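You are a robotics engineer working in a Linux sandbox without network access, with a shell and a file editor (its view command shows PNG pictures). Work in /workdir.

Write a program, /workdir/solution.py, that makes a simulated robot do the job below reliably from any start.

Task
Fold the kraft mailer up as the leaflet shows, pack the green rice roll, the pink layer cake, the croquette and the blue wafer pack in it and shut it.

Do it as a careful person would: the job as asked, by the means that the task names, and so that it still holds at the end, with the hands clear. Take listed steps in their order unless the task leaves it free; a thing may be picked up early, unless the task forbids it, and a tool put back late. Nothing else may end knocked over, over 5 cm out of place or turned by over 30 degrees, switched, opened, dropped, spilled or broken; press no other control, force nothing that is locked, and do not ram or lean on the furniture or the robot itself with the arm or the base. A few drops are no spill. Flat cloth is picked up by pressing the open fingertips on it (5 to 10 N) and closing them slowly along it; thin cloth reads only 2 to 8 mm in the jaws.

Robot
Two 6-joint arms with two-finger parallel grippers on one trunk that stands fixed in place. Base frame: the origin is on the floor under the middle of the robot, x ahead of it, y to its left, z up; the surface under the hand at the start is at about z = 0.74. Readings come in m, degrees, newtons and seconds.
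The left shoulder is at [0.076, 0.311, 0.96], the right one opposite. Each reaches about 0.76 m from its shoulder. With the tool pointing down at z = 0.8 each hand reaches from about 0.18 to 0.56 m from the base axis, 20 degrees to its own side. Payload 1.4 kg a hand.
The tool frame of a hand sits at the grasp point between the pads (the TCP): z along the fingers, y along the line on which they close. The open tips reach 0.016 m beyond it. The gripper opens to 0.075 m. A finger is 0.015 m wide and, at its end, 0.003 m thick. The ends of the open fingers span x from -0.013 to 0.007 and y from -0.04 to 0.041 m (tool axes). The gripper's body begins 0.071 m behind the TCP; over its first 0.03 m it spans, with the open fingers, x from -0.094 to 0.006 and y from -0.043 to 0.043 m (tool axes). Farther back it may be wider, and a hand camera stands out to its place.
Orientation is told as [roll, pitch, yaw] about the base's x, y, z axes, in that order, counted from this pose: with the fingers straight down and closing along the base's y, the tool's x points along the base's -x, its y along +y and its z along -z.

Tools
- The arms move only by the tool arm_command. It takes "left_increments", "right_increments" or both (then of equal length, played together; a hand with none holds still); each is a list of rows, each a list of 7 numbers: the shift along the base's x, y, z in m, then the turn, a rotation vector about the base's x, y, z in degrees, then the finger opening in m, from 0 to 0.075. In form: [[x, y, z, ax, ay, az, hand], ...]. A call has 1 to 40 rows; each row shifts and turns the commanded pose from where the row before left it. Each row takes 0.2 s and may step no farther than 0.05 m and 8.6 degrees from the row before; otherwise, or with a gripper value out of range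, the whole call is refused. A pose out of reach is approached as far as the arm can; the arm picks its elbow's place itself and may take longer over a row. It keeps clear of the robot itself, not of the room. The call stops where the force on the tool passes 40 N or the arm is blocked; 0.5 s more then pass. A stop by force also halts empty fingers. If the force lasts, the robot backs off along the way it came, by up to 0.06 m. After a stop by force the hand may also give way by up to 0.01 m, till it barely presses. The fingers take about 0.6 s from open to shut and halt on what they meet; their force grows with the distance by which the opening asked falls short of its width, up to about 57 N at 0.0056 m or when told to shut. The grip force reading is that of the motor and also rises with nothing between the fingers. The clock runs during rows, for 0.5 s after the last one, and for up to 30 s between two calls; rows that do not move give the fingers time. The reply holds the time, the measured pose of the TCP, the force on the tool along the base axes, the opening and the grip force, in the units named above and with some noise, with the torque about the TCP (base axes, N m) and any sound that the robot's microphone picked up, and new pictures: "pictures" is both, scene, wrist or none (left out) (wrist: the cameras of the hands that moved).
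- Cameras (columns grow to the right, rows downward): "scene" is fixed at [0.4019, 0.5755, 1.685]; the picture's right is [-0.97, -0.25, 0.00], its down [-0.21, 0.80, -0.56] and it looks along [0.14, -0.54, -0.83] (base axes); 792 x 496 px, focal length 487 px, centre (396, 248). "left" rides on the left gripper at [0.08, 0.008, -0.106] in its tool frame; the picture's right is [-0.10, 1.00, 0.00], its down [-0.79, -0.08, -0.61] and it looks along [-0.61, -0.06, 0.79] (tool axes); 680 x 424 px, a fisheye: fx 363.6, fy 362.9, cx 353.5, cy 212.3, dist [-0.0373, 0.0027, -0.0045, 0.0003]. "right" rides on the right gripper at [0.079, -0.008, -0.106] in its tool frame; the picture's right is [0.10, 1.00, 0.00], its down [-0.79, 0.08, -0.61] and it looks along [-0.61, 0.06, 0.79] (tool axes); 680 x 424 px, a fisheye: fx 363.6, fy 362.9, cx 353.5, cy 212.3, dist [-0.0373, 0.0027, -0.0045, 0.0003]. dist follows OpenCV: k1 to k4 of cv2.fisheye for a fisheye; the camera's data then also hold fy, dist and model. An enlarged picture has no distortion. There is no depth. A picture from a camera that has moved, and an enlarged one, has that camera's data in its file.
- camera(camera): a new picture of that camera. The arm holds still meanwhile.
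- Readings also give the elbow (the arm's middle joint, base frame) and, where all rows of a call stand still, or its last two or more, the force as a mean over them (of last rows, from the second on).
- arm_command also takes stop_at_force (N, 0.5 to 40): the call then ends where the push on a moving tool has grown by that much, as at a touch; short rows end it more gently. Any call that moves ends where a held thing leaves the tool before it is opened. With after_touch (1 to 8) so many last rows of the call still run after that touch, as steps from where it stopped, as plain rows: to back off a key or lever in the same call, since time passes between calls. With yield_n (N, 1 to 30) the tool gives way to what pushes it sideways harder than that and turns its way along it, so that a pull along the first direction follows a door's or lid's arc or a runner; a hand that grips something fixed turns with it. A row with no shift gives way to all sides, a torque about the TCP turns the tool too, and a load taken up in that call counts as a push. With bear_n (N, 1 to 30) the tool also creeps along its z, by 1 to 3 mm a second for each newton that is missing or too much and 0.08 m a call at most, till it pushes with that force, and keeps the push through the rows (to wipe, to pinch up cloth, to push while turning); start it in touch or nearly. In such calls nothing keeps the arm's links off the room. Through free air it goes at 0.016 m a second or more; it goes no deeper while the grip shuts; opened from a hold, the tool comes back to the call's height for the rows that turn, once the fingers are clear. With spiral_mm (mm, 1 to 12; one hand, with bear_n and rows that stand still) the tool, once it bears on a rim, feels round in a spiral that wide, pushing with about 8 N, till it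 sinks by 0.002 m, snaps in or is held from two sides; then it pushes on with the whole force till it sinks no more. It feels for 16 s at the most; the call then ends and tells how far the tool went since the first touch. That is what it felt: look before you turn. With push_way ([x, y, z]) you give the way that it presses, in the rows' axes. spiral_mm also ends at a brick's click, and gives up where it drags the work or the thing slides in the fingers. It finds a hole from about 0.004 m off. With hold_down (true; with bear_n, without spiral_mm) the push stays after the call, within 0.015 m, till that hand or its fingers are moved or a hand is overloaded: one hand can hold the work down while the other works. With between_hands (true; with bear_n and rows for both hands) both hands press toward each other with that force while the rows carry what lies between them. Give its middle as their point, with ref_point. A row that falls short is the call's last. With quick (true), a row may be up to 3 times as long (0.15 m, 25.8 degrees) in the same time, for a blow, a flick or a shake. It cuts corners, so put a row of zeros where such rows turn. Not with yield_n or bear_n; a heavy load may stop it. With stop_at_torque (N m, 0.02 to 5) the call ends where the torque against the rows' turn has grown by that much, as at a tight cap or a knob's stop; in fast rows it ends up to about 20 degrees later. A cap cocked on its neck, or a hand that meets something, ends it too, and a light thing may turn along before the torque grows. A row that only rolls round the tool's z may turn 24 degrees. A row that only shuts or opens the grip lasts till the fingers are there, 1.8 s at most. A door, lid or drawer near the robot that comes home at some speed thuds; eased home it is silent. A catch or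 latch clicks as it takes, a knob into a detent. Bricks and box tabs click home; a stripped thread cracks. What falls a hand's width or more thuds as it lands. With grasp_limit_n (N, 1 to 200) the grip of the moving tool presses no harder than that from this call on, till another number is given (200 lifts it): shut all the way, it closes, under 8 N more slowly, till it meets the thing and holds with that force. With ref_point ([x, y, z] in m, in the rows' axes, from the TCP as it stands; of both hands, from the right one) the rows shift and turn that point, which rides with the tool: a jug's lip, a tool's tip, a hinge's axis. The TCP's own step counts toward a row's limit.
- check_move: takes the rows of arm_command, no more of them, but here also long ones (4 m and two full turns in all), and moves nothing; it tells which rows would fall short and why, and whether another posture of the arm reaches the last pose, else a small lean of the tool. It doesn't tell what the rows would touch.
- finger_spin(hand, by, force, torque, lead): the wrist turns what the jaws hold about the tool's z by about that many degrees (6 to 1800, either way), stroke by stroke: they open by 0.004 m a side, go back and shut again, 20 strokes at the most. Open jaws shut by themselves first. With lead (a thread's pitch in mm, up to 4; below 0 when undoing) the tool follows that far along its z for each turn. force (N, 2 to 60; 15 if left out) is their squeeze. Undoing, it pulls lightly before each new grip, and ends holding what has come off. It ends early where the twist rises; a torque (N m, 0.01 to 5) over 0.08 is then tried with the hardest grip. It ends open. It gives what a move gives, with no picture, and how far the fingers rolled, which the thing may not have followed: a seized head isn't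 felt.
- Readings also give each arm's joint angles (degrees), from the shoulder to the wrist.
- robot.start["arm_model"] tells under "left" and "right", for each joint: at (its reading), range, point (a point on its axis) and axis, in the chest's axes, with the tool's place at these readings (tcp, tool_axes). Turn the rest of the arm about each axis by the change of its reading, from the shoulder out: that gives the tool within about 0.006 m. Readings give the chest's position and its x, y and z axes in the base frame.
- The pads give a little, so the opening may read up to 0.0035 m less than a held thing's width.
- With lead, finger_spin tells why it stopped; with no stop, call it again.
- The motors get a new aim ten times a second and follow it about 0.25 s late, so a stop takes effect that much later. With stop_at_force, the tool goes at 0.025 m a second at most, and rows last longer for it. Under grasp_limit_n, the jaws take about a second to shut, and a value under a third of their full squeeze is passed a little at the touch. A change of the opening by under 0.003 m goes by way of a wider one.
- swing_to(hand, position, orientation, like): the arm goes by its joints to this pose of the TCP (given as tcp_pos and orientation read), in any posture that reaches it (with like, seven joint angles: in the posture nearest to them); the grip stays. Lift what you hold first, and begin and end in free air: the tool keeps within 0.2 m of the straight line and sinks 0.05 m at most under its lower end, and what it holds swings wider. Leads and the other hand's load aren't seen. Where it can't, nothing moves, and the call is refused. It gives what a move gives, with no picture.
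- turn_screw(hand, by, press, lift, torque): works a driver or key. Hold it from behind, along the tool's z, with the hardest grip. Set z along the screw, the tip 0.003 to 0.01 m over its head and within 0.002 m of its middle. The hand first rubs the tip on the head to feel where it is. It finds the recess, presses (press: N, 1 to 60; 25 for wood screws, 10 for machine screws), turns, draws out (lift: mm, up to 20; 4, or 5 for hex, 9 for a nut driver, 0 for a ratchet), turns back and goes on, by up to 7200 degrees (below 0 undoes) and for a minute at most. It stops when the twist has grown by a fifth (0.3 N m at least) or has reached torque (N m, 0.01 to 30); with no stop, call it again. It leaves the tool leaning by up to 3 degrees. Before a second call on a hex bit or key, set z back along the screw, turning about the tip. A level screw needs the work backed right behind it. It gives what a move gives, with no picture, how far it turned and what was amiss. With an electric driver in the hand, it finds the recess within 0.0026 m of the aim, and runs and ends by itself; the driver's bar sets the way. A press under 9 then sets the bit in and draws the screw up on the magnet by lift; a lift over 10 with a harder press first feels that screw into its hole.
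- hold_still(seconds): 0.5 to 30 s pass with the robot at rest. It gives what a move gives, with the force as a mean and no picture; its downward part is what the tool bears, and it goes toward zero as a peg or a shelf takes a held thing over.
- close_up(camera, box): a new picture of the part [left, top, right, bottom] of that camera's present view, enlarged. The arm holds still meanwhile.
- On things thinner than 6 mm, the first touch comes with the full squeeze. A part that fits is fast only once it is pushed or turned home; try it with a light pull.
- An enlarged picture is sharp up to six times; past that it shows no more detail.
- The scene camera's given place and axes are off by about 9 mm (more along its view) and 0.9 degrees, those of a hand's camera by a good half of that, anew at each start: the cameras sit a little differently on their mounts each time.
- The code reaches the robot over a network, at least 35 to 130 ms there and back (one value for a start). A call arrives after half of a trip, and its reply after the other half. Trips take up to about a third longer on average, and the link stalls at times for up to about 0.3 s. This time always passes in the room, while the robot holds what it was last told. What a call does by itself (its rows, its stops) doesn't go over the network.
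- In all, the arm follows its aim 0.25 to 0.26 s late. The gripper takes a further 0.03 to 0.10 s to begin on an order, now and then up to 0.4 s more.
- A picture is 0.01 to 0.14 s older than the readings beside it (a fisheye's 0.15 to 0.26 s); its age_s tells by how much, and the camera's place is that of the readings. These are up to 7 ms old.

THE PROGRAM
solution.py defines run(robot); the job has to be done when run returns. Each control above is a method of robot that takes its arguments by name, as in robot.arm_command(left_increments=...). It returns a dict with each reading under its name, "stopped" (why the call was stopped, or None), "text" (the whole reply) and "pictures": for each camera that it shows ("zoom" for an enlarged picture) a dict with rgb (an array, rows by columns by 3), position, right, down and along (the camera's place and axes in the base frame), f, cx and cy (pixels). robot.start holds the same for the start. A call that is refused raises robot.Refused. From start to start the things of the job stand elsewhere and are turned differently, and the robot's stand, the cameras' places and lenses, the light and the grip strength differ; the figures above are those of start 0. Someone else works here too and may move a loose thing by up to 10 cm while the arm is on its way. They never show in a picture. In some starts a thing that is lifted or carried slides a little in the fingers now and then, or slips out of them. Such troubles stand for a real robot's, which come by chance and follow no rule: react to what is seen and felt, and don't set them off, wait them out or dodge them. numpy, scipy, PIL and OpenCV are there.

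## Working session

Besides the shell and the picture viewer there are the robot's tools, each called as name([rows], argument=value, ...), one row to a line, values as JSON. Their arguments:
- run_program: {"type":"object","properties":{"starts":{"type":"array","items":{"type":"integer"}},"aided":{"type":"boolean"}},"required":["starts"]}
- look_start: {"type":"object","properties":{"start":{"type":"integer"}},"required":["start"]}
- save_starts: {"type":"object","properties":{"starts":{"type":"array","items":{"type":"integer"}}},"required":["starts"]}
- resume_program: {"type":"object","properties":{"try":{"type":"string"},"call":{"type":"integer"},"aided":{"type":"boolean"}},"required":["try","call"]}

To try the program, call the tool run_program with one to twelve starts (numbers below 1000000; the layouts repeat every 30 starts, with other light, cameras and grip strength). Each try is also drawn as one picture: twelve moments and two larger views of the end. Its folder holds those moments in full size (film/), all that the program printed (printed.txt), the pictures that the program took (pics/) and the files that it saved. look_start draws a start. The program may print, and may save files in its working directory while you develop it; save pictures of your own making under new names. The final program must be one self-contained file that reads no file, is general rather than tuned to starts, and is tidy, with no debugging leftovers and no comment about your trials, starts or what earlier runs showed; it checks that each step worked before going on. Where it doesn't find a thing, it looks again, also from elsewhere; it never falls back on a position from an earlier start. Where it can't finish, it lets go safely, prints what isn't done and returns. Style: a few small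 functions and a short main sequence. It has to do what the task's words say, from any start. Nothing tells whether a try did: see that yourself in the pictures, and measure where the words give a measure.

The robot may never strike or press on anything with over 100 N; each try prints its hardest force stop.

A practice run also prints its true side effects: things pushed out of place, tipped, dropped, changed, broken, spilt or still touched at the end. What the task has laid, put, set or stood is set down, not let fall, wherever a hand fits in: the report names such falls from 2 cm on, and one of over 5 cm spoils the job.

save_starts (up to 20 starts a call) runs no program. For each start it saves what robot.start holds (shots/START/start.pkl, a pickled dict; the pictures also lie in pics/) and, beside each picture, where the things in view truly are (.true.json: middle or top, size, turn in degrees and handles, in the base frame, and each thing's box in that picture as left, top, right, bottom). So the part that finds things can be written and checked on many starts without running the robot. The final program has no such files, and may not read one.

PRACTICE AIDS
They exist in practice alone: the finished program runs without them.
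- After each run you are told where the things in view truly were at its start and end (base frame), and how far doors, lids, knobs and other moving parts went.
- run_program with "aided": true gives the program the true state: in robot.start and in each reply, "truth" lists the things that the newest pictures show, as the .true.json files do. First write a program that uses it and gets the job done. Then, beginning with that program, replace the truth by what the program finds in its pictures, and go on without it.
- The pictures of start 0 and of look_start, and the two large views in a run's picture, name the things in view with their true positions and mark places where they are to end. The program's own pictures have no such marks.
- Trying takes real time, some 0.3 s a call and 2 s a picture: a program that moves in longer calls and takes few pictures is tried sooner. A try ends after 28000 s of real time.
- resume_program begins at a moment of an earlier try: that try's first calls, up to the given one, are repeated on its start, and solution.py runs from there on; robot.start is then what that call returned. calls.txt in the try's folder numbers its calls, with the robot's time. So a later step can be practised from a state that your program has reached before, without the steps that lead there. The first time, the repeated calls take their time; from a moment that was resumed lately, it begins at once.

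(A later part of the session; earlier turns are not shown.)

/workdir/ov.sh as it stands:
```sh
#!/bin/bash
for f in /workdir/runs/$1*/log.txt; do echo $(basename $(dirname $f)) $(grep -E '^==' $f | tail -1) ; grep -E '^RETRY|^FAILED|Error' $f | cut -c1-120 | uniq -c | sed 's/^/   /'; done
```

run_program(starts=[0,22,25,29,8,11,23,3], aided=true)

```text
start 0: the program ran to its end; ended at 425 s after 232 calls; force stops 1, the hardest at 40 N; side effects: none; picture: runs/080_start0/film.png
truly, at the start (base frame, m): kraft mailer middle [0.464, -0.024, 0.741], turned 63.0 degrees; green rice roll middle [0.519, 0.379, 0.754], turned -67.0 degrees; kraft mailer inside top [0.461, -0.022, 0.742], turned 63.0 degrees; pink layer cake middle [0.595, 0.405, 0.754], turned -76.0 degrees; croquette middle [0.605, -0.408, 0.754], turned 52.0 degrees; blue wafer pack middle [0.539, -0.363, 0.753], turned 61.0 degrees; kraft mailer left wall top middle [0.394, -0.163, 0.741], turned to 0.0 degrees (shut 90.0, open 0.0); kraft mailer left inner wall middle [0.379, -0.193, 0.741], turned to 0.0 degrees (shut 90.0, open 0.0); kraft mailer left outer wall middle [0.409, -0.134, 0.741], turned to -0.0 degrees (shut 90.0, open 0.0); kraft mailer left back ear middle [0.335, -0.087, 0.741], turned to 0.0 degrees (shut 90.0, open 0.0); kraft mailer left front ear middle [0.491, -0.166, 0.741], turned to -0.0 degrees (shut 90.0, open 0.0); kraft mailer left lid wing middle [0.257, -0.039, 0.741], turned to 0.0 degrees (shut 90.0, open 0.0); kraft mailer back wall middle [0.385, 0.016, 0.741], turned to -0.0 degrees (shut 90.0, open 0.0); kraft mailer front wall middle [0.544, -0.064, 0.741], turned to 0.0 degrees (shut 90.0, open 0.0); kraft mailer lid middle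 [0.306, 0.056, 0.741], turned to -0.0 degrees (shut 90.0, open 0.0); snack tray middle [0.557, 0.392, 0.745], turned -71.0 degrees
truly, at the end (base frame, m): kraft mailer middle [0.373, 0.06, 0.799], turned -118.0 degrees; green rice roll middle [0.519, 0.379, 0.754], turned -67.0 degrees; kraft mailer inside top [0.374, 0.06, 0.795], turned -118.0 degrees; pink layer cake middle [0.595, 0.405, 0.754], turned -76.0 degrees; croquette middle [0.605, -0.408, 0.754], turned 52.0 degrees; blue wafer pack middle [0.539, -0.363, 0.753], turned 61.0 degrees; kraft mailer left front ear middle [0.438, 0.124, 0.838], turned to 95.3 degrees (shut 90.0, open 0.0); kraft mailer left wall top middle [0.446, 0.198, 0.799], turned to 0.9 degrees (shut 90.0, open 0.0); kraft mailer left outer wall middle [0.43, 0.169, 0.799], turned to -0.3 degrees (shut 90.0, open 0.0); kraft mailer left inner wall middle [0.462, 0.227, 0.799], turned to 1.0 degrees (shut 90.0, open 0.0); kraft mailer front wall middle [0.393, 0.049, 0.863], turned to 83.5 degrees (shut 90.0, open 0.0); kraft mailer left back ear middle [0.446, 0.122, 0.767], turned to 89.9 degrees (shut 90.0, open 0.0); kraft mailer right wall top middle [0.356, -0.079, 0.804], turned to 32.6 degrees (shut 90.0, open 0.0); kraft mailer right inner wall middle [0.384, -0.064, 0.806], turned to 64.1 degrees (shut 90.0, open 0.0); kraft mailer right front ear middle [0.354, -0.034, 0.838], turned to 85.9 degrees (shut 90.0, open 0.0); kraft mailer right outer wall middle [0.342, -0.049, 0.801], turned to 52.0 degrees (shut 90.0, open 0.0)
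truly, parts that move: kraft mailer left wall top turns from 90 (shut) to 0 (open) degrees: 0 at the start, -0.2 to 1.1 on the way, 0.9 at the end; kraft mailer left inner wall turns from 90 (shut) to 0 (open) degrees: 0 at the start, -0.1 to 1.1 on the way, 1 at the end; kraft mailer left outer wall turns from 90 (shut) to 0 (open) degrees: -0 at the start, -0.3 to 9.1 on the way, -0.3 at the end; kraft mailer left back ear turns from 90 (shut) to 0 (open) degrees: 0 at the start, -5.9 to 172 on the way, 89.9 at the end; kraft mailer left front ear turns from 90 (shut) to 0 (open) degrees: -0 at the start, -75.1 to 172 on the way, 95.3 at the end; kraft mailer left lid wing turns from 90 (shut) to 0 (open) degrees: 0 at the start, 0 to 0.5 on the way, 0.3 at the end; kraft mailer back wall turns from 90 (shut) to 0 (open) degrees: -0 at the start, -0.9 to 140.8 on the way, 83.7 at the end; kraft mailer front wall turns from 90 (shut) to 0 (open) degrees: 0 at the start, 0 to 164.2 on the way, 83.5 at the end
FAILED first_side the right hand missed the panel that it was to pinch

start 22: the program ran to its end; ended at 340 s after 173 calls; force stops 0; side effects: none; picture: runs/080_start22/film.png
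truly, at the start (base frame, m): kraft mailer middle [0.468, 0.099, 0.741], turned -78.0 degrees; green rice roll middle [0.594, 0.393, 0.754], turned -104.0 degrees; kraft mailer inside top [0.472, 0.1, 0.742], turned -78.0 degrees; pink layer cake middle [0.67, 0.368, 0.754], turned -113.0 degrees; croquette middle [0.533, -0.3, 0.754], turned 156.0 degrees; blue wafer pack middle [0.504, -0.375, 0.753], turned 165.0 degrees; snack tray middle [0.519, -0.337, 0.745], turned 159.0 degrees; kraft mailer left inner wall middle [0.43, 0.285, 0.741], turned to 0.0 degrees (shut 90.0, open 0.0); kraft mailer left wall top middle [0.437, 0.253, 0.741], turned to 0.0 degrees (shut 90.0, open 0.0); kraft mailer left front ear middle [0.359, 0.195, 0.741], turned to -0.0 degrees (shut 90.0, open 0.0); kraft mailer left outer wall middle [0.444, 0.22, 0.741], turned to -0.0 degrees (shut 90.0, open 0.0)
truly, at the end (base frame, m): kraft mailer middle [0.425, 0.029, 0.741], turned -87.0 degrees; green rice roll middle [0.594, 0.393, 0.754], turned -104.0 degrees; kraft mailer inside top [0.429, 0.029, 0.742], turned -87.0 degrees; pink layer cake middle [0.67, 0.368, 0.754], turned -113.0 degrees; croquette middle [0.533, -0.3, 0.754], turned 156.0 degrees; blue wafer pack middle [0.504, -0.375, 0.753], turned 165.0 degrees; kraft mailer left lid wing middle [0.508, 0.14, 0.857], turned to 0.4 degrees (shut 90.0, open 0.0); kraft mailer right front ear middle [0.36, -0.083, 0.773], turned to -45.7 degrees (shut 90.0, open 0.0); kraft mailer right lid wing middle [0.52, -0.073, 0.857], turned to 0.7 degrees (shut 90.0, open 0.0); kraft mailer right inner wall middle [0.436, -0.16, 0.741], turned to -0.0 degrees (shut 90.0, open 0.0); kraft mailer left inner wall middle [0.414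, 0.217, 0.741], turned to -0.0 degrees (shut 90.0, open 0.0); kraft mailer left front ear middle [0.348, 0.132, 0.773], turned to -43.5 degrees (shut 90.0, open 0.0); kraft mailer right wall top middle [0.434, -0.127, 0.741], turned to -0.0 degrees (shut 90.0, open 0.0); kraft mailer left wall top middle [0.416, 0.185, 0.741], turned to -0.1 degrees (shut 90.0, open 0.0); kraft mailer right outer wall middle [0.432, -0.094, 0.741], turned to 0.0 degrees (shut 90.0, open 0.0); kraft mailer left outer wall middle [0.418, 0.151, 0.741], turned to 0.1 degrees (shut 90.0, open 0.0)
truly, parts that move: kraft mailer left inner wall turns from 90 (shut) to 0 (open) degrees: 0 at the start, 0 to 0 on the way, -0 at the end; kraft mailer left wall top turns from 90 (shut) to 0 (open) degrees: 0 at the start, -0.1 to 0 on the way, -0.1 at the end; kraft mailer left front ear turns from 90 (shut) to 0 (open) degrees: -0 at the start, -77.3 to 0.1 on the way, -43.5 at the end; kraft mailer left outer wall turns from 90 (shut) to 0 (open) degrees: -0 at the start, -0 to 0.6 on the way, 0.1 at the end; kraft mailer left back ear turns from 90 (shut) to 0 (open) degrees: 0 at the start, -11 to 0.7 on the way, -0.8 at the end; kraft mailer front wall turns from 90 (shut) to 0 (open) degrees: 0 at the start, 0 to 164.3 on the way, 98.3 at the end; kraft mailer right inner wall turns from 90 (shut) to 0 (open) degrees: 0 at the start, 0 to 0 on the way, -0 at the end; kraft mailer back wall turns from 90 (shut) to 0 (open) degrees: -0 at the start, -1 to 143.4 on the way, 75 at the end
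FAILED raise_front the left hand missed the panel that it was to pinch

start 25: the program ran to its end; ended at 396 s after 221 calls; force stops 1, the hardest at 40 N; side effects: none; picture: runs/080_start25/film.png
truly, at the start (base frame, m): kraft mailer middle [0.343, -0.188, 0.741], turned 104.0 degrees; green rice roll middle [0.517, 0.177, 0.754], turned 75.0 degrees; kraft mailer inside top [0.34, -0.189, 0.742], turned 104.0 degrees; pink layer cake middle [0.442, 0.203, 0.754], turned 66.0 degrees; croquette middle [0.345, -0.514, 0.754], turned -125.0 degrees; blue wafer pack middle [0.413, -0.557, 0.753], turned -116.0 degrees; kraft mailer left back ear middle [0.286, -0.32, 0.741], turned to 0.0 degrees (shut 90.0, open 0.0); kraft mailer left inner wall middle [0.389, -0.371, 0.741], turned to 0.0 degrees (shut 90.0, open 0.0); kraft mailer left wall top middle [0.381, -0.339, 0.741], turned to -0.0 degrees (shut 90.0, open 0.0); kraft mailer left outer wall middle [0.373, -0.307, 0.741], turned to -0.0 degrees (shut 90.0, open 0.0); kraft mailer left lid wing middle [0.196, -0.334, 0.741], turned to 0.0 degrees (shut 90.0, open 0.0); snack tray middle [0.379, -0.535, 0.745], turned -122.0 degrees; kraft mailer back wall middle [0.257, -0.209, 0.741], turned to -0.0 degrees (shut 90.0, open 0.0); kraft mailer left front ear middle [0.456, -0.278, 0.741], turned to -0.0 degrees (shut 90.0, open 0.0); kraft mailer lid middle [0.172, -0.23, 0.741], turned to -0.0 degrees (shut 90.0, open 0.0); snack tray middle [0.48, 0.19, 0.745], turned 71.0 degrees
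truly, at the end (base frame, m): kraft mailer middle [0.385, -0.163, 0.741], turned -102.0 degrees; green rice roll middle [0.517, 0.177, 0.754], turned 75.0 degrees; kraft mailer inside top [0.389, -0.163, 0.742], turned -102.0 degrees; pink layer cake middle [0.442, 0.203, 0.754], turned 66.0 degrees; croquette middle [0.345, -0.514, 0.754], turned -125.0 degrees; blue wafer pack middle [0.413, -0.557, 0.753], turned -116.0 degrees; kraft mailer right lid wing middle [0.417, -0.279, 0.861], turned to 0.5 degrees (shut 90.0, open 0.0); kraft mailer left wall top middle [0.403, -0.075, 0.803], turned to 89.2 degrees (shut 90.0, open 0.0); kraft mailer right inner wall middle [0.346, -0.348, 0.742], turned to 0.1 degrees (shut 90.0, open 0.0); kraft mailer right wall top middle [0.352, -0.315, 0.741], turned to 0.1 degrees (shut 90.0, open 0.0); kraft mailer tuck flap middle [0.438, -0.174, 0.945], turned to -1.0 degrees (shut 90.0, open 0.0); kraft mailer left outer wall middle [0.404, -0.072, 0.772], turned to 89.6 degrees (shut 90.0, open 0.0); kraft mailer right back ear middle [0.398, -0.255, 0.77], turned to 94.5 degrees (shut 90.0, open 0.0); kraft mailer left inner wall middle [0.403, -0.077, 0.773], turned to 90.8 degrees (shut 90.0, open 0.0); kraft mailer right front ear middle [0.335, -0.241, 0.77], turned to 95.4 degrees (shut 90.0, open 0.0); kraft mailer right outer wall middle [0.359, -0.283, 0.741], turned to 0.4 degrees (shut 90.0, open 0.0)
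truly, parts that move: kraft mailer left back ear turns from 90 (shut) to 0 (open) degrees: 0 at the start, -17.3 to 170.7 on the way, 89.9 at the end; kraft mailer left inner wall turns from 90 (shut) to 0 (open) degrees: 0 at the start, 0 to 108.6 on the way, 90.8 at the end; kraft mailer left wall top turns from 90 (shut) to 0 (open) degrees: -0 at the start, -0 to 92.3 on the way, 89.2 at the end; kraft mailer left outer wall turns from 90 (shut) to 0 (open) degrees: -0 at the start, -0 to 90.4 on the way, 89.6 at the end; kraft mailer left lid wing turns from 90 (shut) to 0 (open) degrees: 0 at the start, 0 to 0.7 on the way, 0.5 at the end; kraft mailer back wall turns from 90 (shut) to 0 (open) degrees: -0 at the start, -0 to 145.7 on the way, 91.2 at the end; kraft mailer left front ear turns from 90 (shut) to 0 (open) degrees: -0 at the start, -78.4 to 172 on the way, 89.6 at the end; kraft mailer lid turns from 90 (shut) to 0 (open) degrees: -0 at the start, -10.3 to 5.2 on the way, -0.2 at the end
FAILED first_side the tabs of the left wall did not click home

start 29: the program ran to its end; ended at 419 s after 214 calls; force stops 0; side effects: none; picture: runs/080_start29/film.png
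truly, at the start (base frame, m): kraft mailer middle [0.375, -0.038, 0.741], turned -103.0 degrees; green rice roll middle [0.408, 0.37, 0.754], turned 106.0 degrees; kraft mailer inside top [0.379, -0.039, 0.742], turned -103.0 degrees; pink layer cake middle [0.33, 0.353, 0.754], turned 97.0 degrees; croquette middle [0.596, -0.406, 0.754], turned -125.0 degrees; blue wafer pack middle [0.664, -0.449, 0.753], turned -116.0 degrees; kraft mailer left front ear middle [0.315, 0.093, 0.741], turned to -0.0 degrees (shut 90.0, open 0.0); kraft mailer left wall top middle [0.41, 0.114, 0.741], turned to 0.0 degrees (shut 90.0, open 0.0); kraft mailer left outer wall middle [0.402, 0.082, 0.741], turned to -0.0 degrees (shut 90.0, open 0.0); kraft mailer left inner wall middle [0.417, 0.146, 0.741], turned to 0.0 degrees (shut 90.0, open 0.0); kraft mailer front wall middle [0.289, -0.019, 0.741], turned to 0.0 degrees (shut 90.0, open 0.0); kraft mailer left back ear middle [0.486, 0.055, 0.741], turned to 0.0 degrees (shut 90.0, open 0.0); kraft mailer back wall middle [0.462, -0.058, 0.741], turned to -0.0 degrees (shut 90.0, open 0.0); snack tray middle [0.369, 0.361, 0.745], turned 102.0 degrees; kraft mailer right front ear middle [0.264, -0.131, 0.741], turned to -0.0 degrees (shut 90.0, open 0.0); kraft mailer right inner wall middle [0.333, -0.223, 0.741], turned to 0.0 degrees (shut 90.0, open 0.0)
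truly, at the end (base frame, m): kraft mailer middle [0.459, -0.004, 0.741], turned -76.0 degrees; green rice roll middle [0.408, 0.37, 0.754], turned 106.0 degrees; kraft mailer inside top [0.462, -0.003, 0.742], turned -76.0 degrees; pink layer cake middle [0.33, 0.353, 0.754], turned 97.0 degrees; croquette middle [0.596, -0.406, 0.754], turned -125.0 degrees; blue wafer pack middle [0.664, -0.449, 0.753], turned -116.0 degrees; kraft mailer left lid wing middle [0.498, 0.115, 0.861], turned to 0.7 degrees (shut 90.0, open 0.0); kraft mailer left inner wall middle [0.415, 0.177, 0.754], turned to -0.3 degrees (shut 90.0, open 0.0); kraft mailer right front ear middle [0.43, -0.101, 0.779], turned to 95.6 degrees (shut 90.0, open 0.0); snack tray middle [0.369, 0.361, 0.745], turned 102.0 degrees; kraft mailer left wall top middle [0.422, 0.147, 0.742], turned to 21.1 degrees (shut 90.0, open 0.0); kraft mailer left front ear middle [0.389, 0.071, 0.779], turned to 89.5 degrees (shut 90.0, open 0.0); kraft mailer left back ear middle [0.482, 0.118, 0.771], turned to 20.3 degrees (shut 90.0, open 0.0); kraft mailer right lid wing middle [0.548, -0.093, 0.861], turned to 0.7 degrees (shut 90.0, open 0.0); kraft mailer left outer wall middle [0.43, 0.115, 0.741], turned to -0.0 degrees (shut 90.0, open 0.0); kraft mailer right inner wall middle [0.503, -0.188, 0.742], turned to -0.0 degrees (shut 90.0, open 0.0)
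truly, parts that move: kraft mailer left front ear turns from 90 (shut) to 0 (open) degrees: -0 at the start, -0 to 172.1 on the way, 89.5 at the end; kraft mailer left wall top turns from 90 (shut) to 0 (open) degrees: 0 at the start, 0 to 27.6 on the way, 21.1 at the end; kraft mailer left outer wall turns from 90 (shut) to 0 (open) degrees: -0 at the start, -0 to 2.3 on the way, -0 at the end; kraft mailer left inner wall turns from 90 (shut) to 0 (open) degrees: 0 at the start, -0.9 to 12.6 on the way, -0.3 at the end; kraft mailer front wall turns from 90 (shut) to 0 (open) degrees: 0 at the start, 0 to 116 on the way, 60.5 at the end; kraft mailer left back ear turns from 90 (shut) to 0 (open) degrees: 0 at the start, -16.4 to 20.5 on the way, 20.3 at the end; kraft mailer back wall turns from 90 (shut) to 0 (open) degrees: -0 at the start, -1 to 145.5 on the way, 85.9 at the end; kraft mailer right front ear turns from 90 (shut) to 0 (open) degrees: -0 at the start, -0 to 172 on the way, 95.6 at the end
FAILED first_side the fingers did not catch the left wall

start 8: the program ran to its end; ended at 598 s after 371 calls; force stops 0; side effects: none; picture: runs/080_start8/film.png
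truly, at the start (base frame, m): kraft mailer middle [0.48, -0.253, 0.741], turned 55.0 degrees; green rice roll middle [0.423, 0.206, 0.754], turned -32.0 degrees; kraft mailer inside top [0.477, -0.251, 0.742], turned 55.0 degrees; pink layer cake middle [0.47, 0.27, 0.754], turned -41.0 degrees; croquette middle [0.525, -0.572, 0.754], turned 71.0 degrees; blue wafer pack middle [0.448, -0.55, 0.753], turned 80.0 degrees; kraft mailer tuck flap middle [0.266, -0.103, 0.741], turned to -0.0 degrees (shut 90.0, open 0.0); kraft mailer right lid wing middle [0.396, -0.063, 0.741], turned to 0.0 degrees (shut 90.0, open 0.0); kraft mailer lid middle [0.335, -0.151, 0.741], turned to -0.0 degrees (shut 90.0, open 0.0); kraft mailer right back ear middle [0.475, -0.109, 0.741], turned to 0.0 degrees (shut 90.0, open 0.0); kraft mailer left inner wall middle [0.371, -0.408, 0.741], turned to 0.0 degrees (shut 90.0, open 0.0); kraft mailer left lid wing middle [0.273, -0.238, 0.741], turned to 0.0 degrees (shut 90.0, open 0.0); kraft mailer back wall middle [0.407, -0.202, 0.741], turned to -0.0 degrees (shut 90.0, open 0.0); snack tray middle [0.486, -0.561, 0.745], turned 74.0 degrees; snack tray middle [0.446, 0.238, 0.745], turned -36.0 degrees; kraft mailer left wall top middle [0.39, -0.381, 0.741], turned to 0.0 degrees (shut 90.0, open 0.0)
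truly, at the end (base frame, m): snack tray middle [0.446, 0.238, 0.745], turned -36.0 degrees; kraft mailer right wall top middle [0.453, -0.096, 0.803], turned to 87.2 degrees (shut 90.0, open 0.0); kraft mailer left wall top middle [0.458, 0.084, 0.803], turned to 88.0 degrees (shut 90.0, open 0.0); kraft mailer right outer wall middle [0.453, -0.098, 0.772], turned to 89.6 degrees (shut 90.0, open 0.0); kraft mailer right inner wall middle [0.453, -0.093, 0.773], turned to 92.1 degrees (shut 90.0, open 0.0); kraft mailer left outer wall middle [0.458, 0.086, 0.772], turned to 89.6 degrees (shut 90.0, open 0.0); kraft mailer left inner wall middle [0.458, 0.081, 0.773], turned to 91.3 degrees (shut 90.0, open 0.0); kraft mailer lid middle [0.459, -0.006, 0.801], turned to 94.7 degrees (shut 90.0, open 0.0); kraft mailer front wall middle [0.398, -0.004, 0.772], turned to 90.6 degrees (shut 90.0, open 0.0); kraft mailer tuck flap middle [0.401, -0.004, 0.771], turned to 84.5 degrees (shut 90.0, open 0.0); snack tray middle [0.49, -0.562, 0.745], turned 74.0 degrees
truly, parts that move: kraft mailer tuck flap turns from 90 (shut) to 0 (open) degrees: -0 at the start, -1.2 to 115.3 on the way, 84.5 at the end; kraft mailer right lid wing turns from 90 (shut) to 0 (open) degrees: 0 at the start, 0 to 172 on the way, 103.2 at the end; kraft mailer lid turns from 90 (shut) to 0 (open) degrees: -0 at the start, -9.8 to 94.8 on the way, 94.7 at the end; kraft mailer right back ear turns from 90 (shut) to 0 (open) degrees: 0 at the start, -18.5 to 172 on the way, 89.5 at the end; kraft mailer left inner wall turns from 90 (shut) to 0 (open) degrees: 0 at the start, 0 to 108.3 on the way, 91.3 at the end; kraft mailer left lid wing turns from 90 (shut) to 0 (open) degrees: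 0 at the start, 0 to 112.2 on the way, 89.1 at the end; kraft mailer back wall turns from 90 (shut) to 0 (open) degrees: -0 at the start, -0 to 146 on the way, 87.3 at the end; kraft mailer left wall top turns from 90 (shut) to 0 (open) degrees: 0 at the start, 0 to 89.6 on the way, 88 at the end
DONE

start 11: the program ran to its end; ended at 399 s after 221 calls; force stops 1, the hardest at 40 N; side effects: none; picture: runs/080_start11/film.png
truly, at the start (base frame, m): kraft mailer middle [0.358, 0.036, 0.741], turned -78.0 degrees; green rice roll middle [0.494, 0.461, 0.754], turned 170.0 degrees; kraft mailer inside top [0.362, 0.037, 0.742], turned -78.0 degrees; pink layer cake middle [0.475, 0.384, 0.754], turned 161.0 degrees; croquette middle [0.291, -0.329, 0.754], turned -32.0 degrees; blue wafer pack middle [0.33, -0.259, 0.753], turned -23.0 degrees; kraft mailer right front ear middle [0.295, -0.095, 0.741], turned to -0.0 degrees (shut 90.0, open 0.0); kraft mailer front wall middle [0.271, 0.018, 0.741], turned to 0.0 degrees (shut 90.0, open 0.0); kraft mailer left wall top middle [0.326, 0.189, 0.741], turned to 0.0 degrees (shut 90.0, open 0.0); kraft mailer left inner wall middle [0.32, 0.221, 0.741], turned to 0.0 degrees (shut 90.0, open 0.0); kraft mailer right outer wall middle [0.382, -0.085, 0.741], turned to -0.0 degrees (shut 90.0, open 0.0); kraft mailer left outer wall middle [0.333, 0.156, 0.741], turned to -0.0 degrees (shut 90.0, open 0.0); kraft mailer right wall top middle [0.389, -0.117, 0.741], turned to 0.0 degrees (shut 90.0, open 0.0); kraft mailer left back ear middle [0.42, 0.166, 0.741], turned to 0.0 degrees (shut 90.0, open 0.0); kraft mailer right inner wall middle [0.395, -0.15, 0.741], turned to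 0.0 degrees (shut 90.0, open 0.0); kraft mailer left front ear middle [0.249, 0.131, 0.741], turned to -0.0 degrees (shut 90.0, open 0.0)
truly, at the end (base frame, m): kraft mailer middle [0.412, 0.036, 0.741], turned -86.0 degrees; green rice roll middle [0.494, 0.461, 0.754], turned 170.0 degrees; kraft mailer inside top [0.416, 0.036, 0.742], turned -86.0 degrees; pink layer cake middle [0.475, 0.384, 0.754], turned 161.0 degrees; croquette middle [0.292, -0.334, 0.754], turned -31.0 degrees; blue wafer pack middle [0.33, -0.263, 0.753], turned -22.0 degrees; kraft mailer right lid wing middle [0.476, -0.067, 0.861], turned to 0.5 degrees (shut 90.0, open 0.0); kraft mailer right wall top middle [0.418, -0.054, 0.803], turned to 88.1 degrees (shut 90.0, open 0.0); kraft mailer left lid wing middle [0.463, 0.146, 0.861], turned to 0.5 degrees (shut 90.0, open 0.0); kraft mailer right outer wall middle [0.418, -0.056, 0.772], turned to 89.6 degrees (shut 90.0, open 0.0); kraft mailer right inner wall middle [0.418, -0.051, 0.773], turned to 91.3 degrees (shut 90.0, open 0.0); kraft mailer left inner wall middle [0.4, 0.224, 0.741], turned to 0.1 degrees (shut 90.0, open 0.0); snack tray middle [0.311, -0.299, 0.745], turned -28.0 degrees; kraft mailer tuck flap middle [0.467, 0.039, 0.945], turned to -0.1 degrees (shut 90.0, open 0.0); kraft mailer right back ear middle [0.451, -0.052, 0.771], turned to 89.6 degrees (shut 90.0, open 0.0); kraft mailer left wall top middle [0.402, 0.192, 0.741], turned to 0.0 degrees (shut 90.0, open 0.0)
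truly, parts that move: kraft mailer right front ear turns from 90 (shut) to 0 (open) degrees: -0 at the start, -80.9 to 172 on the way, 89.5 at the end; kraft mailer front wall turns from 90 (shut) to 0 (open) degrees: 0 at the start, 0 to 164.6 on the way, 91.2 at the end; kraft mailer left wall top turns from 90 (shut) to 0 (open) degrees: 0 at the start, 0 to 0.1 on the way, 0 at the end; kraft mailer left inner wall turns from 90 (shut) to 0 (open) degrees: 0 at the start, 0 to 0.1 on the way, 0.1 at the end; kraft mailer right outer wall turns from 90 (shut) to 0 (open) degrees: -0 at the start, -0 to 90.3 on the way, 89.6 at the end; kraft mailer left outer wall turns from 90 (shut) to 0 (open) degrees: -0 at the start, -0.1 to 9.6 on the way, 0.7 at the end; kraft mailer right wall top turns from 90 (shut) to 0 (open) degrees: 0 at the start, -0.1 to 90.1 on the way, 88.1 at the end; kraft mailer left back ear turns from 90 (shut) to 0 (open) degrees: 0 at the start, -9.3 to 172 on the way, 90.5 at the end
FAILED first_side the tabs of the right wall did not click home

start 23: the program ran to its end; ended at 606 s after 377 calls; force stops 0; side effects: none; picture: runs/080_start23/film.png
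truly, at the start (base frame, m): kraft mailer middle [0.456, -0.045, 0.741], turned -70.0 degrees; green rice roll middle [0.478, 0.355, 0.754], turned 150.0 degrees; kraft mailer inside top [0.459, -0.044, 0.742], turned -70.0 degrees; pink layer cake middle [0.434, 0.289, 0.754], turned 141.0 degrees; croquette middle [0.673, -0.494, 0.754], turned -72.0 degrees; blue wafer pack middle [0.748, -0.465, 0.753], turned -63.0 degrees; kraft mailer left front ear middle [0.335, 0.034, 0.741], turned to -0.0 degrees (shut 90.0, open 0.0); kraft mailer left inner wall middle [0.392, 0.133, 0.741], turned to 0.0 degrees (shut 90.0, open 0.0); kraft mailer left wall top middle [0.403, 0.102, 0.741], turned to 0.0 degrees (shut 90.0, open 0.0); kraft mailer left outer wall middle [0.414, 0.071, 0.741], turned to -0.0 degrees (shut 90.0, open 0.0); kraft mailer left back ear middle [0.499, 0.093, 0.741], turned to 0.0 degrees (shut 90.0, open 0.0); kraft mailer front wall middle [0.372, -0.075, 0.741], turned to 0.0 degrees (shut 90.0, open 0.0); kraft mailer back wall middle [0.54, -0.015, 0.741], turned to -0.0 degrees (shut 90.0, open 0.0); snack tray middle [0.456, 0.322, 0.745], turned 146.0 degrees; kraft mailer left lid wing middle [0.588, 0.115, 0.741], turned to 0.0 degrees (shut 90.0, open 0.0); kraft mailer right front ear middle [0.412, -0.183, 0.741], turned to -0.0 degrees (shut 90.0, open 0.0)
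truly, at the end (base frame, m): kraft mailer middle [0.444, -0.004, 0.741], turned -85.0 degrees; green rice roll middle [0.472, 0.041, 0.752], turned 96.0 degrees; kraft mailer inside top [0.448, -0.003, 0.742], turned -85.0 degrees; pink layer cake middle [0.419, 0.033, 0.752], turned 97.0 degrees; croquette middle [0.618, -0.475, 0.754], turned -57.0 degrees; blue wafer pack middle [0.739, -0.436, 0.753], turned -52.0 degrees; kraft mailer left lid wing middle [0.497, 0.109, 0.861], turned to 0.7 degrees (shut 90.0, open 0.0); kraft mailer left wall top middle [0.435, 0.086, 0.803], turned to 88.0 degrees (shut 90.0, open 0.0); kraft mailer right lid wing middle [0.518, -0.104, 0.861], turned to 0.7 degrees (shut 90.0, open 0.0); kraft mailer right wall top middle [0.452, -0.093, 0.803], turned to 87.4 degrees (shut 90.0, open 0.0); snack tray middle [0.457, 0.324, 0.745], turned 147.0 degrees; kraft mailer left outer wall middle [0.435, 0.088, 0.772], turned to 89.6 degrees (shut 90.0, open 0.0); kraft mailer left inner wall middle [0.436, 0.083, 0.773], turned to 91.3 degrees (shut 90.0, open 0.0); kraft mailer right outer wall middle [0.453, -0.095, 0.772], turned to 89.6 degrees (shut 90.0, open 0.0); kraft mailer right inner wall middle [0.452, -0.09, 0.773], turned to 91.9 degrees (shut 90.0, open 0.0); kraft mailer tuck flap middle [0.513, 0.003, 0.944], turned to -0.5 degrees (shut 90.0, open 0.0)
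truly, parts that move: kraft mailer left front ear turns from 90 (shut) to 0 (open) degrees: -0 at the start, -79.6 to 172 on the way, 89.6 at the end; kraft mailer left inner wall turns from 90 (shut) to 0 (open) degrees: 0 at the start, 0 to 104.2 on the way, 91.3 at the end; kraft mailer left wall top turns from 90 (shut) to 0 (open) degrees: 0 at the start, 0 to 89.3 on the way, 88 at the end; kraft mailer left outer wall turns from 90 (shut) to 0 (open) degrees: -0 at the start, -0 to 90.3 on the way, 89.6 at the end; kraft mailer left back ear turns from 90 (shut) to 0 (open) degrees: 0 at the start, -13.5 to 172 on the way, 89.6 at the end; kraft mailer front wall turns from 90 (shut) to 0 (open) degrees: 0 at the start, -0.3 to 164.1 on the way, 90.9 at the end; kraft mailer back wall turns from 90 (shut) to 0 (open) degrees: -0 at the start, -1 to 144.7 on the way, 87.8 at the end; kraft mailer left lid wing turns from 90 (shut) to 0 (open) degrees: 0 at the start, 0 to 1.2 on the way, 0.7 at the end
FAILED pack the right hand cannot reach where it is needed

start 3: the program ran to its end; ended at 603 s after 356 calls; force stops 0; side effects: none; picture: runs/080_start3/film.png
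truly, at the start (base frame, m): kraft mailer middle [0.348, 0.072, 0.741], turned -65.0 degrees; green rice roll middle [0.443, 0.464, 0.754], turned 161.0 degrees; kraft mailer inside top [0.352, 0.073, 0.742], turned -65.0 degrees; pink layer cake middle [0.412, 0.391, 0.754], turned 152.0 degrees; croquette middle [0.427, -0.301, 0.754], turned 137.0 degrees; blue wafer pack middle [0.375, -0.362, 0.753], turned 146.0 degrees; kraft mailer left back ear middle [0.379, 0.213, 0.741], turned to 0.0 degrees (shut 90.0, open 0.0); kraft mailer left outer wall middle [0.296, 0.183, 0.741], turned to -0.0 degrees (shut 90.0, open 0.0); kraft mailer left wall top middle [0.282, 0.214, 0.741], turned to 0.0 degrees (shut 90.0, open 0.0); kraft mailer left inner wall middle [0.269, 0.243, 0.741], turned to 0.0 degrees (shut 90.0, open 0.0); kraft mailer back wall middle [0.429, 0.109, 0.741], turned to -0.0 degrees (shut 90.0, open 0.0); kraft mailer left lid wing middle [0.465, 0.244, 0.741], turned to 0.0 degrees (shut 90.0, open 0.0); kraft mailer left front ear middle [0.22, 0.139, 0.741], turned to -0.0 degrees (shut 90.0, open 0.0); kraft mailer lid middle [0.509, 0.146, 0.741], turned to -0.0 degrees (shut 90.0, open 0.0); kraft mailer right front ear middle [0.317, -0.069, 0.741], turned to -0.0 degrees (shut 90.0, open 0.0); kraft mailer front wall middle [0.268, 0.034, 0.741], turned to 0.0 degrees (shut 90.0, open 0.0)
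truly, at the end (base frame, m): snack tray middle [0.401, -0.341, 0.745], turned 139.0 degrees; kraft mailer left wall top middle [0.462, 0.063, 0.803], turned to 87.6 degrees (shut 90.0, open 0.0); kraft mailer right wall top middle [0.45, -0.116, 0.803], turned to 88.3 degrees (shut 90.0, open 0.0); kraft mailer left outer wall middle [0.462, 0.066, 0.772], turned to 89.6 degrees (shut 90.0, open 0.0); kraft mailer right outer wall middle [0.45, -0.118, 0.772], turned to 89.6 degrees (shut 90.0, open 0.0); kraft mailer left inner wall middle [0.462, 0.061, 0.773], turned to 91.8 degrees (shut 90.0, open 0.0); kraft mailer right inner wall middle [0.45, -0.113, 0.773], turned to 91.0 degrees (shut 90.0, open 0.0); snack tray middle [0.428, 0.427, 0.745], turned 157.0 degrees; kraft mailer lid middle [0.459, -0.026, 0.801], turned to 93.9 degrees (shut 90.0, open 0.0); kraft mailer front wall middle [0.398, -0.022, 0.772], turned to 89.7 degrees (shut 90.0, open 0.0); kraft mailer tuck flap middle [0.402, -0.022, 0.771], turned to 85.5 degrees (shut 90.0, open 0.0); leaflet middle [0.753, 0.07, 0.873], turned -97.0 degrees
truly, parts that move: kraft mailer left back ear turns from 90 (shut) to 0 (open) degrees: 0 at the start, -16.5 to 172 on the way, 89.5 at the end; kraft mailer left outer wall turns from 90 (shut) to 0 (open) degrees: -0 at the start, -0 to 90.2 on the way, 89.6 at the end; kraft mailer left wall top turns from 90 (shut) to 0 (open) degrees: 0 at the start, -0.1 to 88.5 on the way, 87.6 at the end; kraft mailer left inner wall turns from 90 (shut) to 0 (open) degrees: 0 at the start, -0.1 to 104.7 on the way, 91.8 at the end; kraft mailer back wall turns from 90 (shut) to 0 (open) degrees: -0 at the start, -0 to 145.5 on the way, 88.2 at the end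; kraft mailer left lid wing turns from 90 (shut) to 0 (open) degrees: 0 at the start, -10.8 to 117.6 on the way, 89.1 at the end; kraft mailer left front ear turns from 90 (shut) to 0 (open) degrees: -0 at the start, -76.6 to 172 on the way, 89.6 at the end; kraft mailer lid turns from 90 (shut) to 0 (open) degrees: -0 at the start, -8.4 to 93.9 on the way, 93.9 at the end
DONE
```

```bash
cd /workdir; ls; wc -l src/*.py dev.py; ./ov.sh 080
```

```text
__pycache__
chk.py
dev.py
hist.py
kin.py
lg.sh
lib.py
mont.py
ov.sh
pics
reach.py
rooms.py
rp.py
rr.py
runs
shots
solution.py
src
start0
t1.py
t10.py
t11.py
t12.py
t13.py
t14.py
t15.py
t16.py
t17.py
t2.py
t3.py
t4.py
t5.py
t6.py
t7.py
t8.py
t9.py
tmp
tools.py
vis0.py
  138 src/a_geom.py
  138 src/b_card.py
  259 src/c_belief.py
  216 src/d_rig.py
   63 src/e_find.py
   61 src/f_flat.py
  269 src/g_walls.py
  157 src/h_sides.py
  215 src/i_pack.py
  132 src/j_lid.py
   48 src/k_main.py
  162 dev.py
 1858 total
080_start0 == first_side 168
         1 RETRY raise_front the finger slid off the front wall
         1 RETRY raise_front a hand was stopped on its way
         1 RETRY first_side the tabs of the right wall did not click home
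         2 RETRY first_side the right hand missed the panel that it was to pinch
         1 FAILED the right hand missed the panel that it was to pinch
080_start11 == first_side 133
         1 RETRY first_side the tabs of the right wall did not click home
         1 RETRY first_side the right hand missed the panel that it was to pinch
         1 RETRY first_side the tabs of the right wall did not click home
         1 FAILED the tabs of the right wall did not click home
080_start22 == raise_front 95
         3 RETRY raise_front the left hand missed the panel that it was to pinch
         1 FAILED the left hand missed the panel that it was to pinch
080_start23 == pack 179
         3 RETRY pack the right hand cannot reach where it is needed
         1 FAILED the right hand cannot reach where it is needed
080_start25 == first_side 133
         1 RETRY first_side the tabs of the left wall did not click home
         1 RETRY first_side the left hand missed the panel that it was to pinch
         1 RETRY first_side the tabs of the left wall did not click home
         1 FAILED the tabs of the left wall did not click home
080_start29 == first_side 142
         3 RETRY first_side the fingers did not catch the left wall
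         1 FAILED the fingers did not catch the left wall
080_start3 == end 356
         1 RETRY raise_front the left hand missed the panel that it was to pinch
080_start8 == end 371
```

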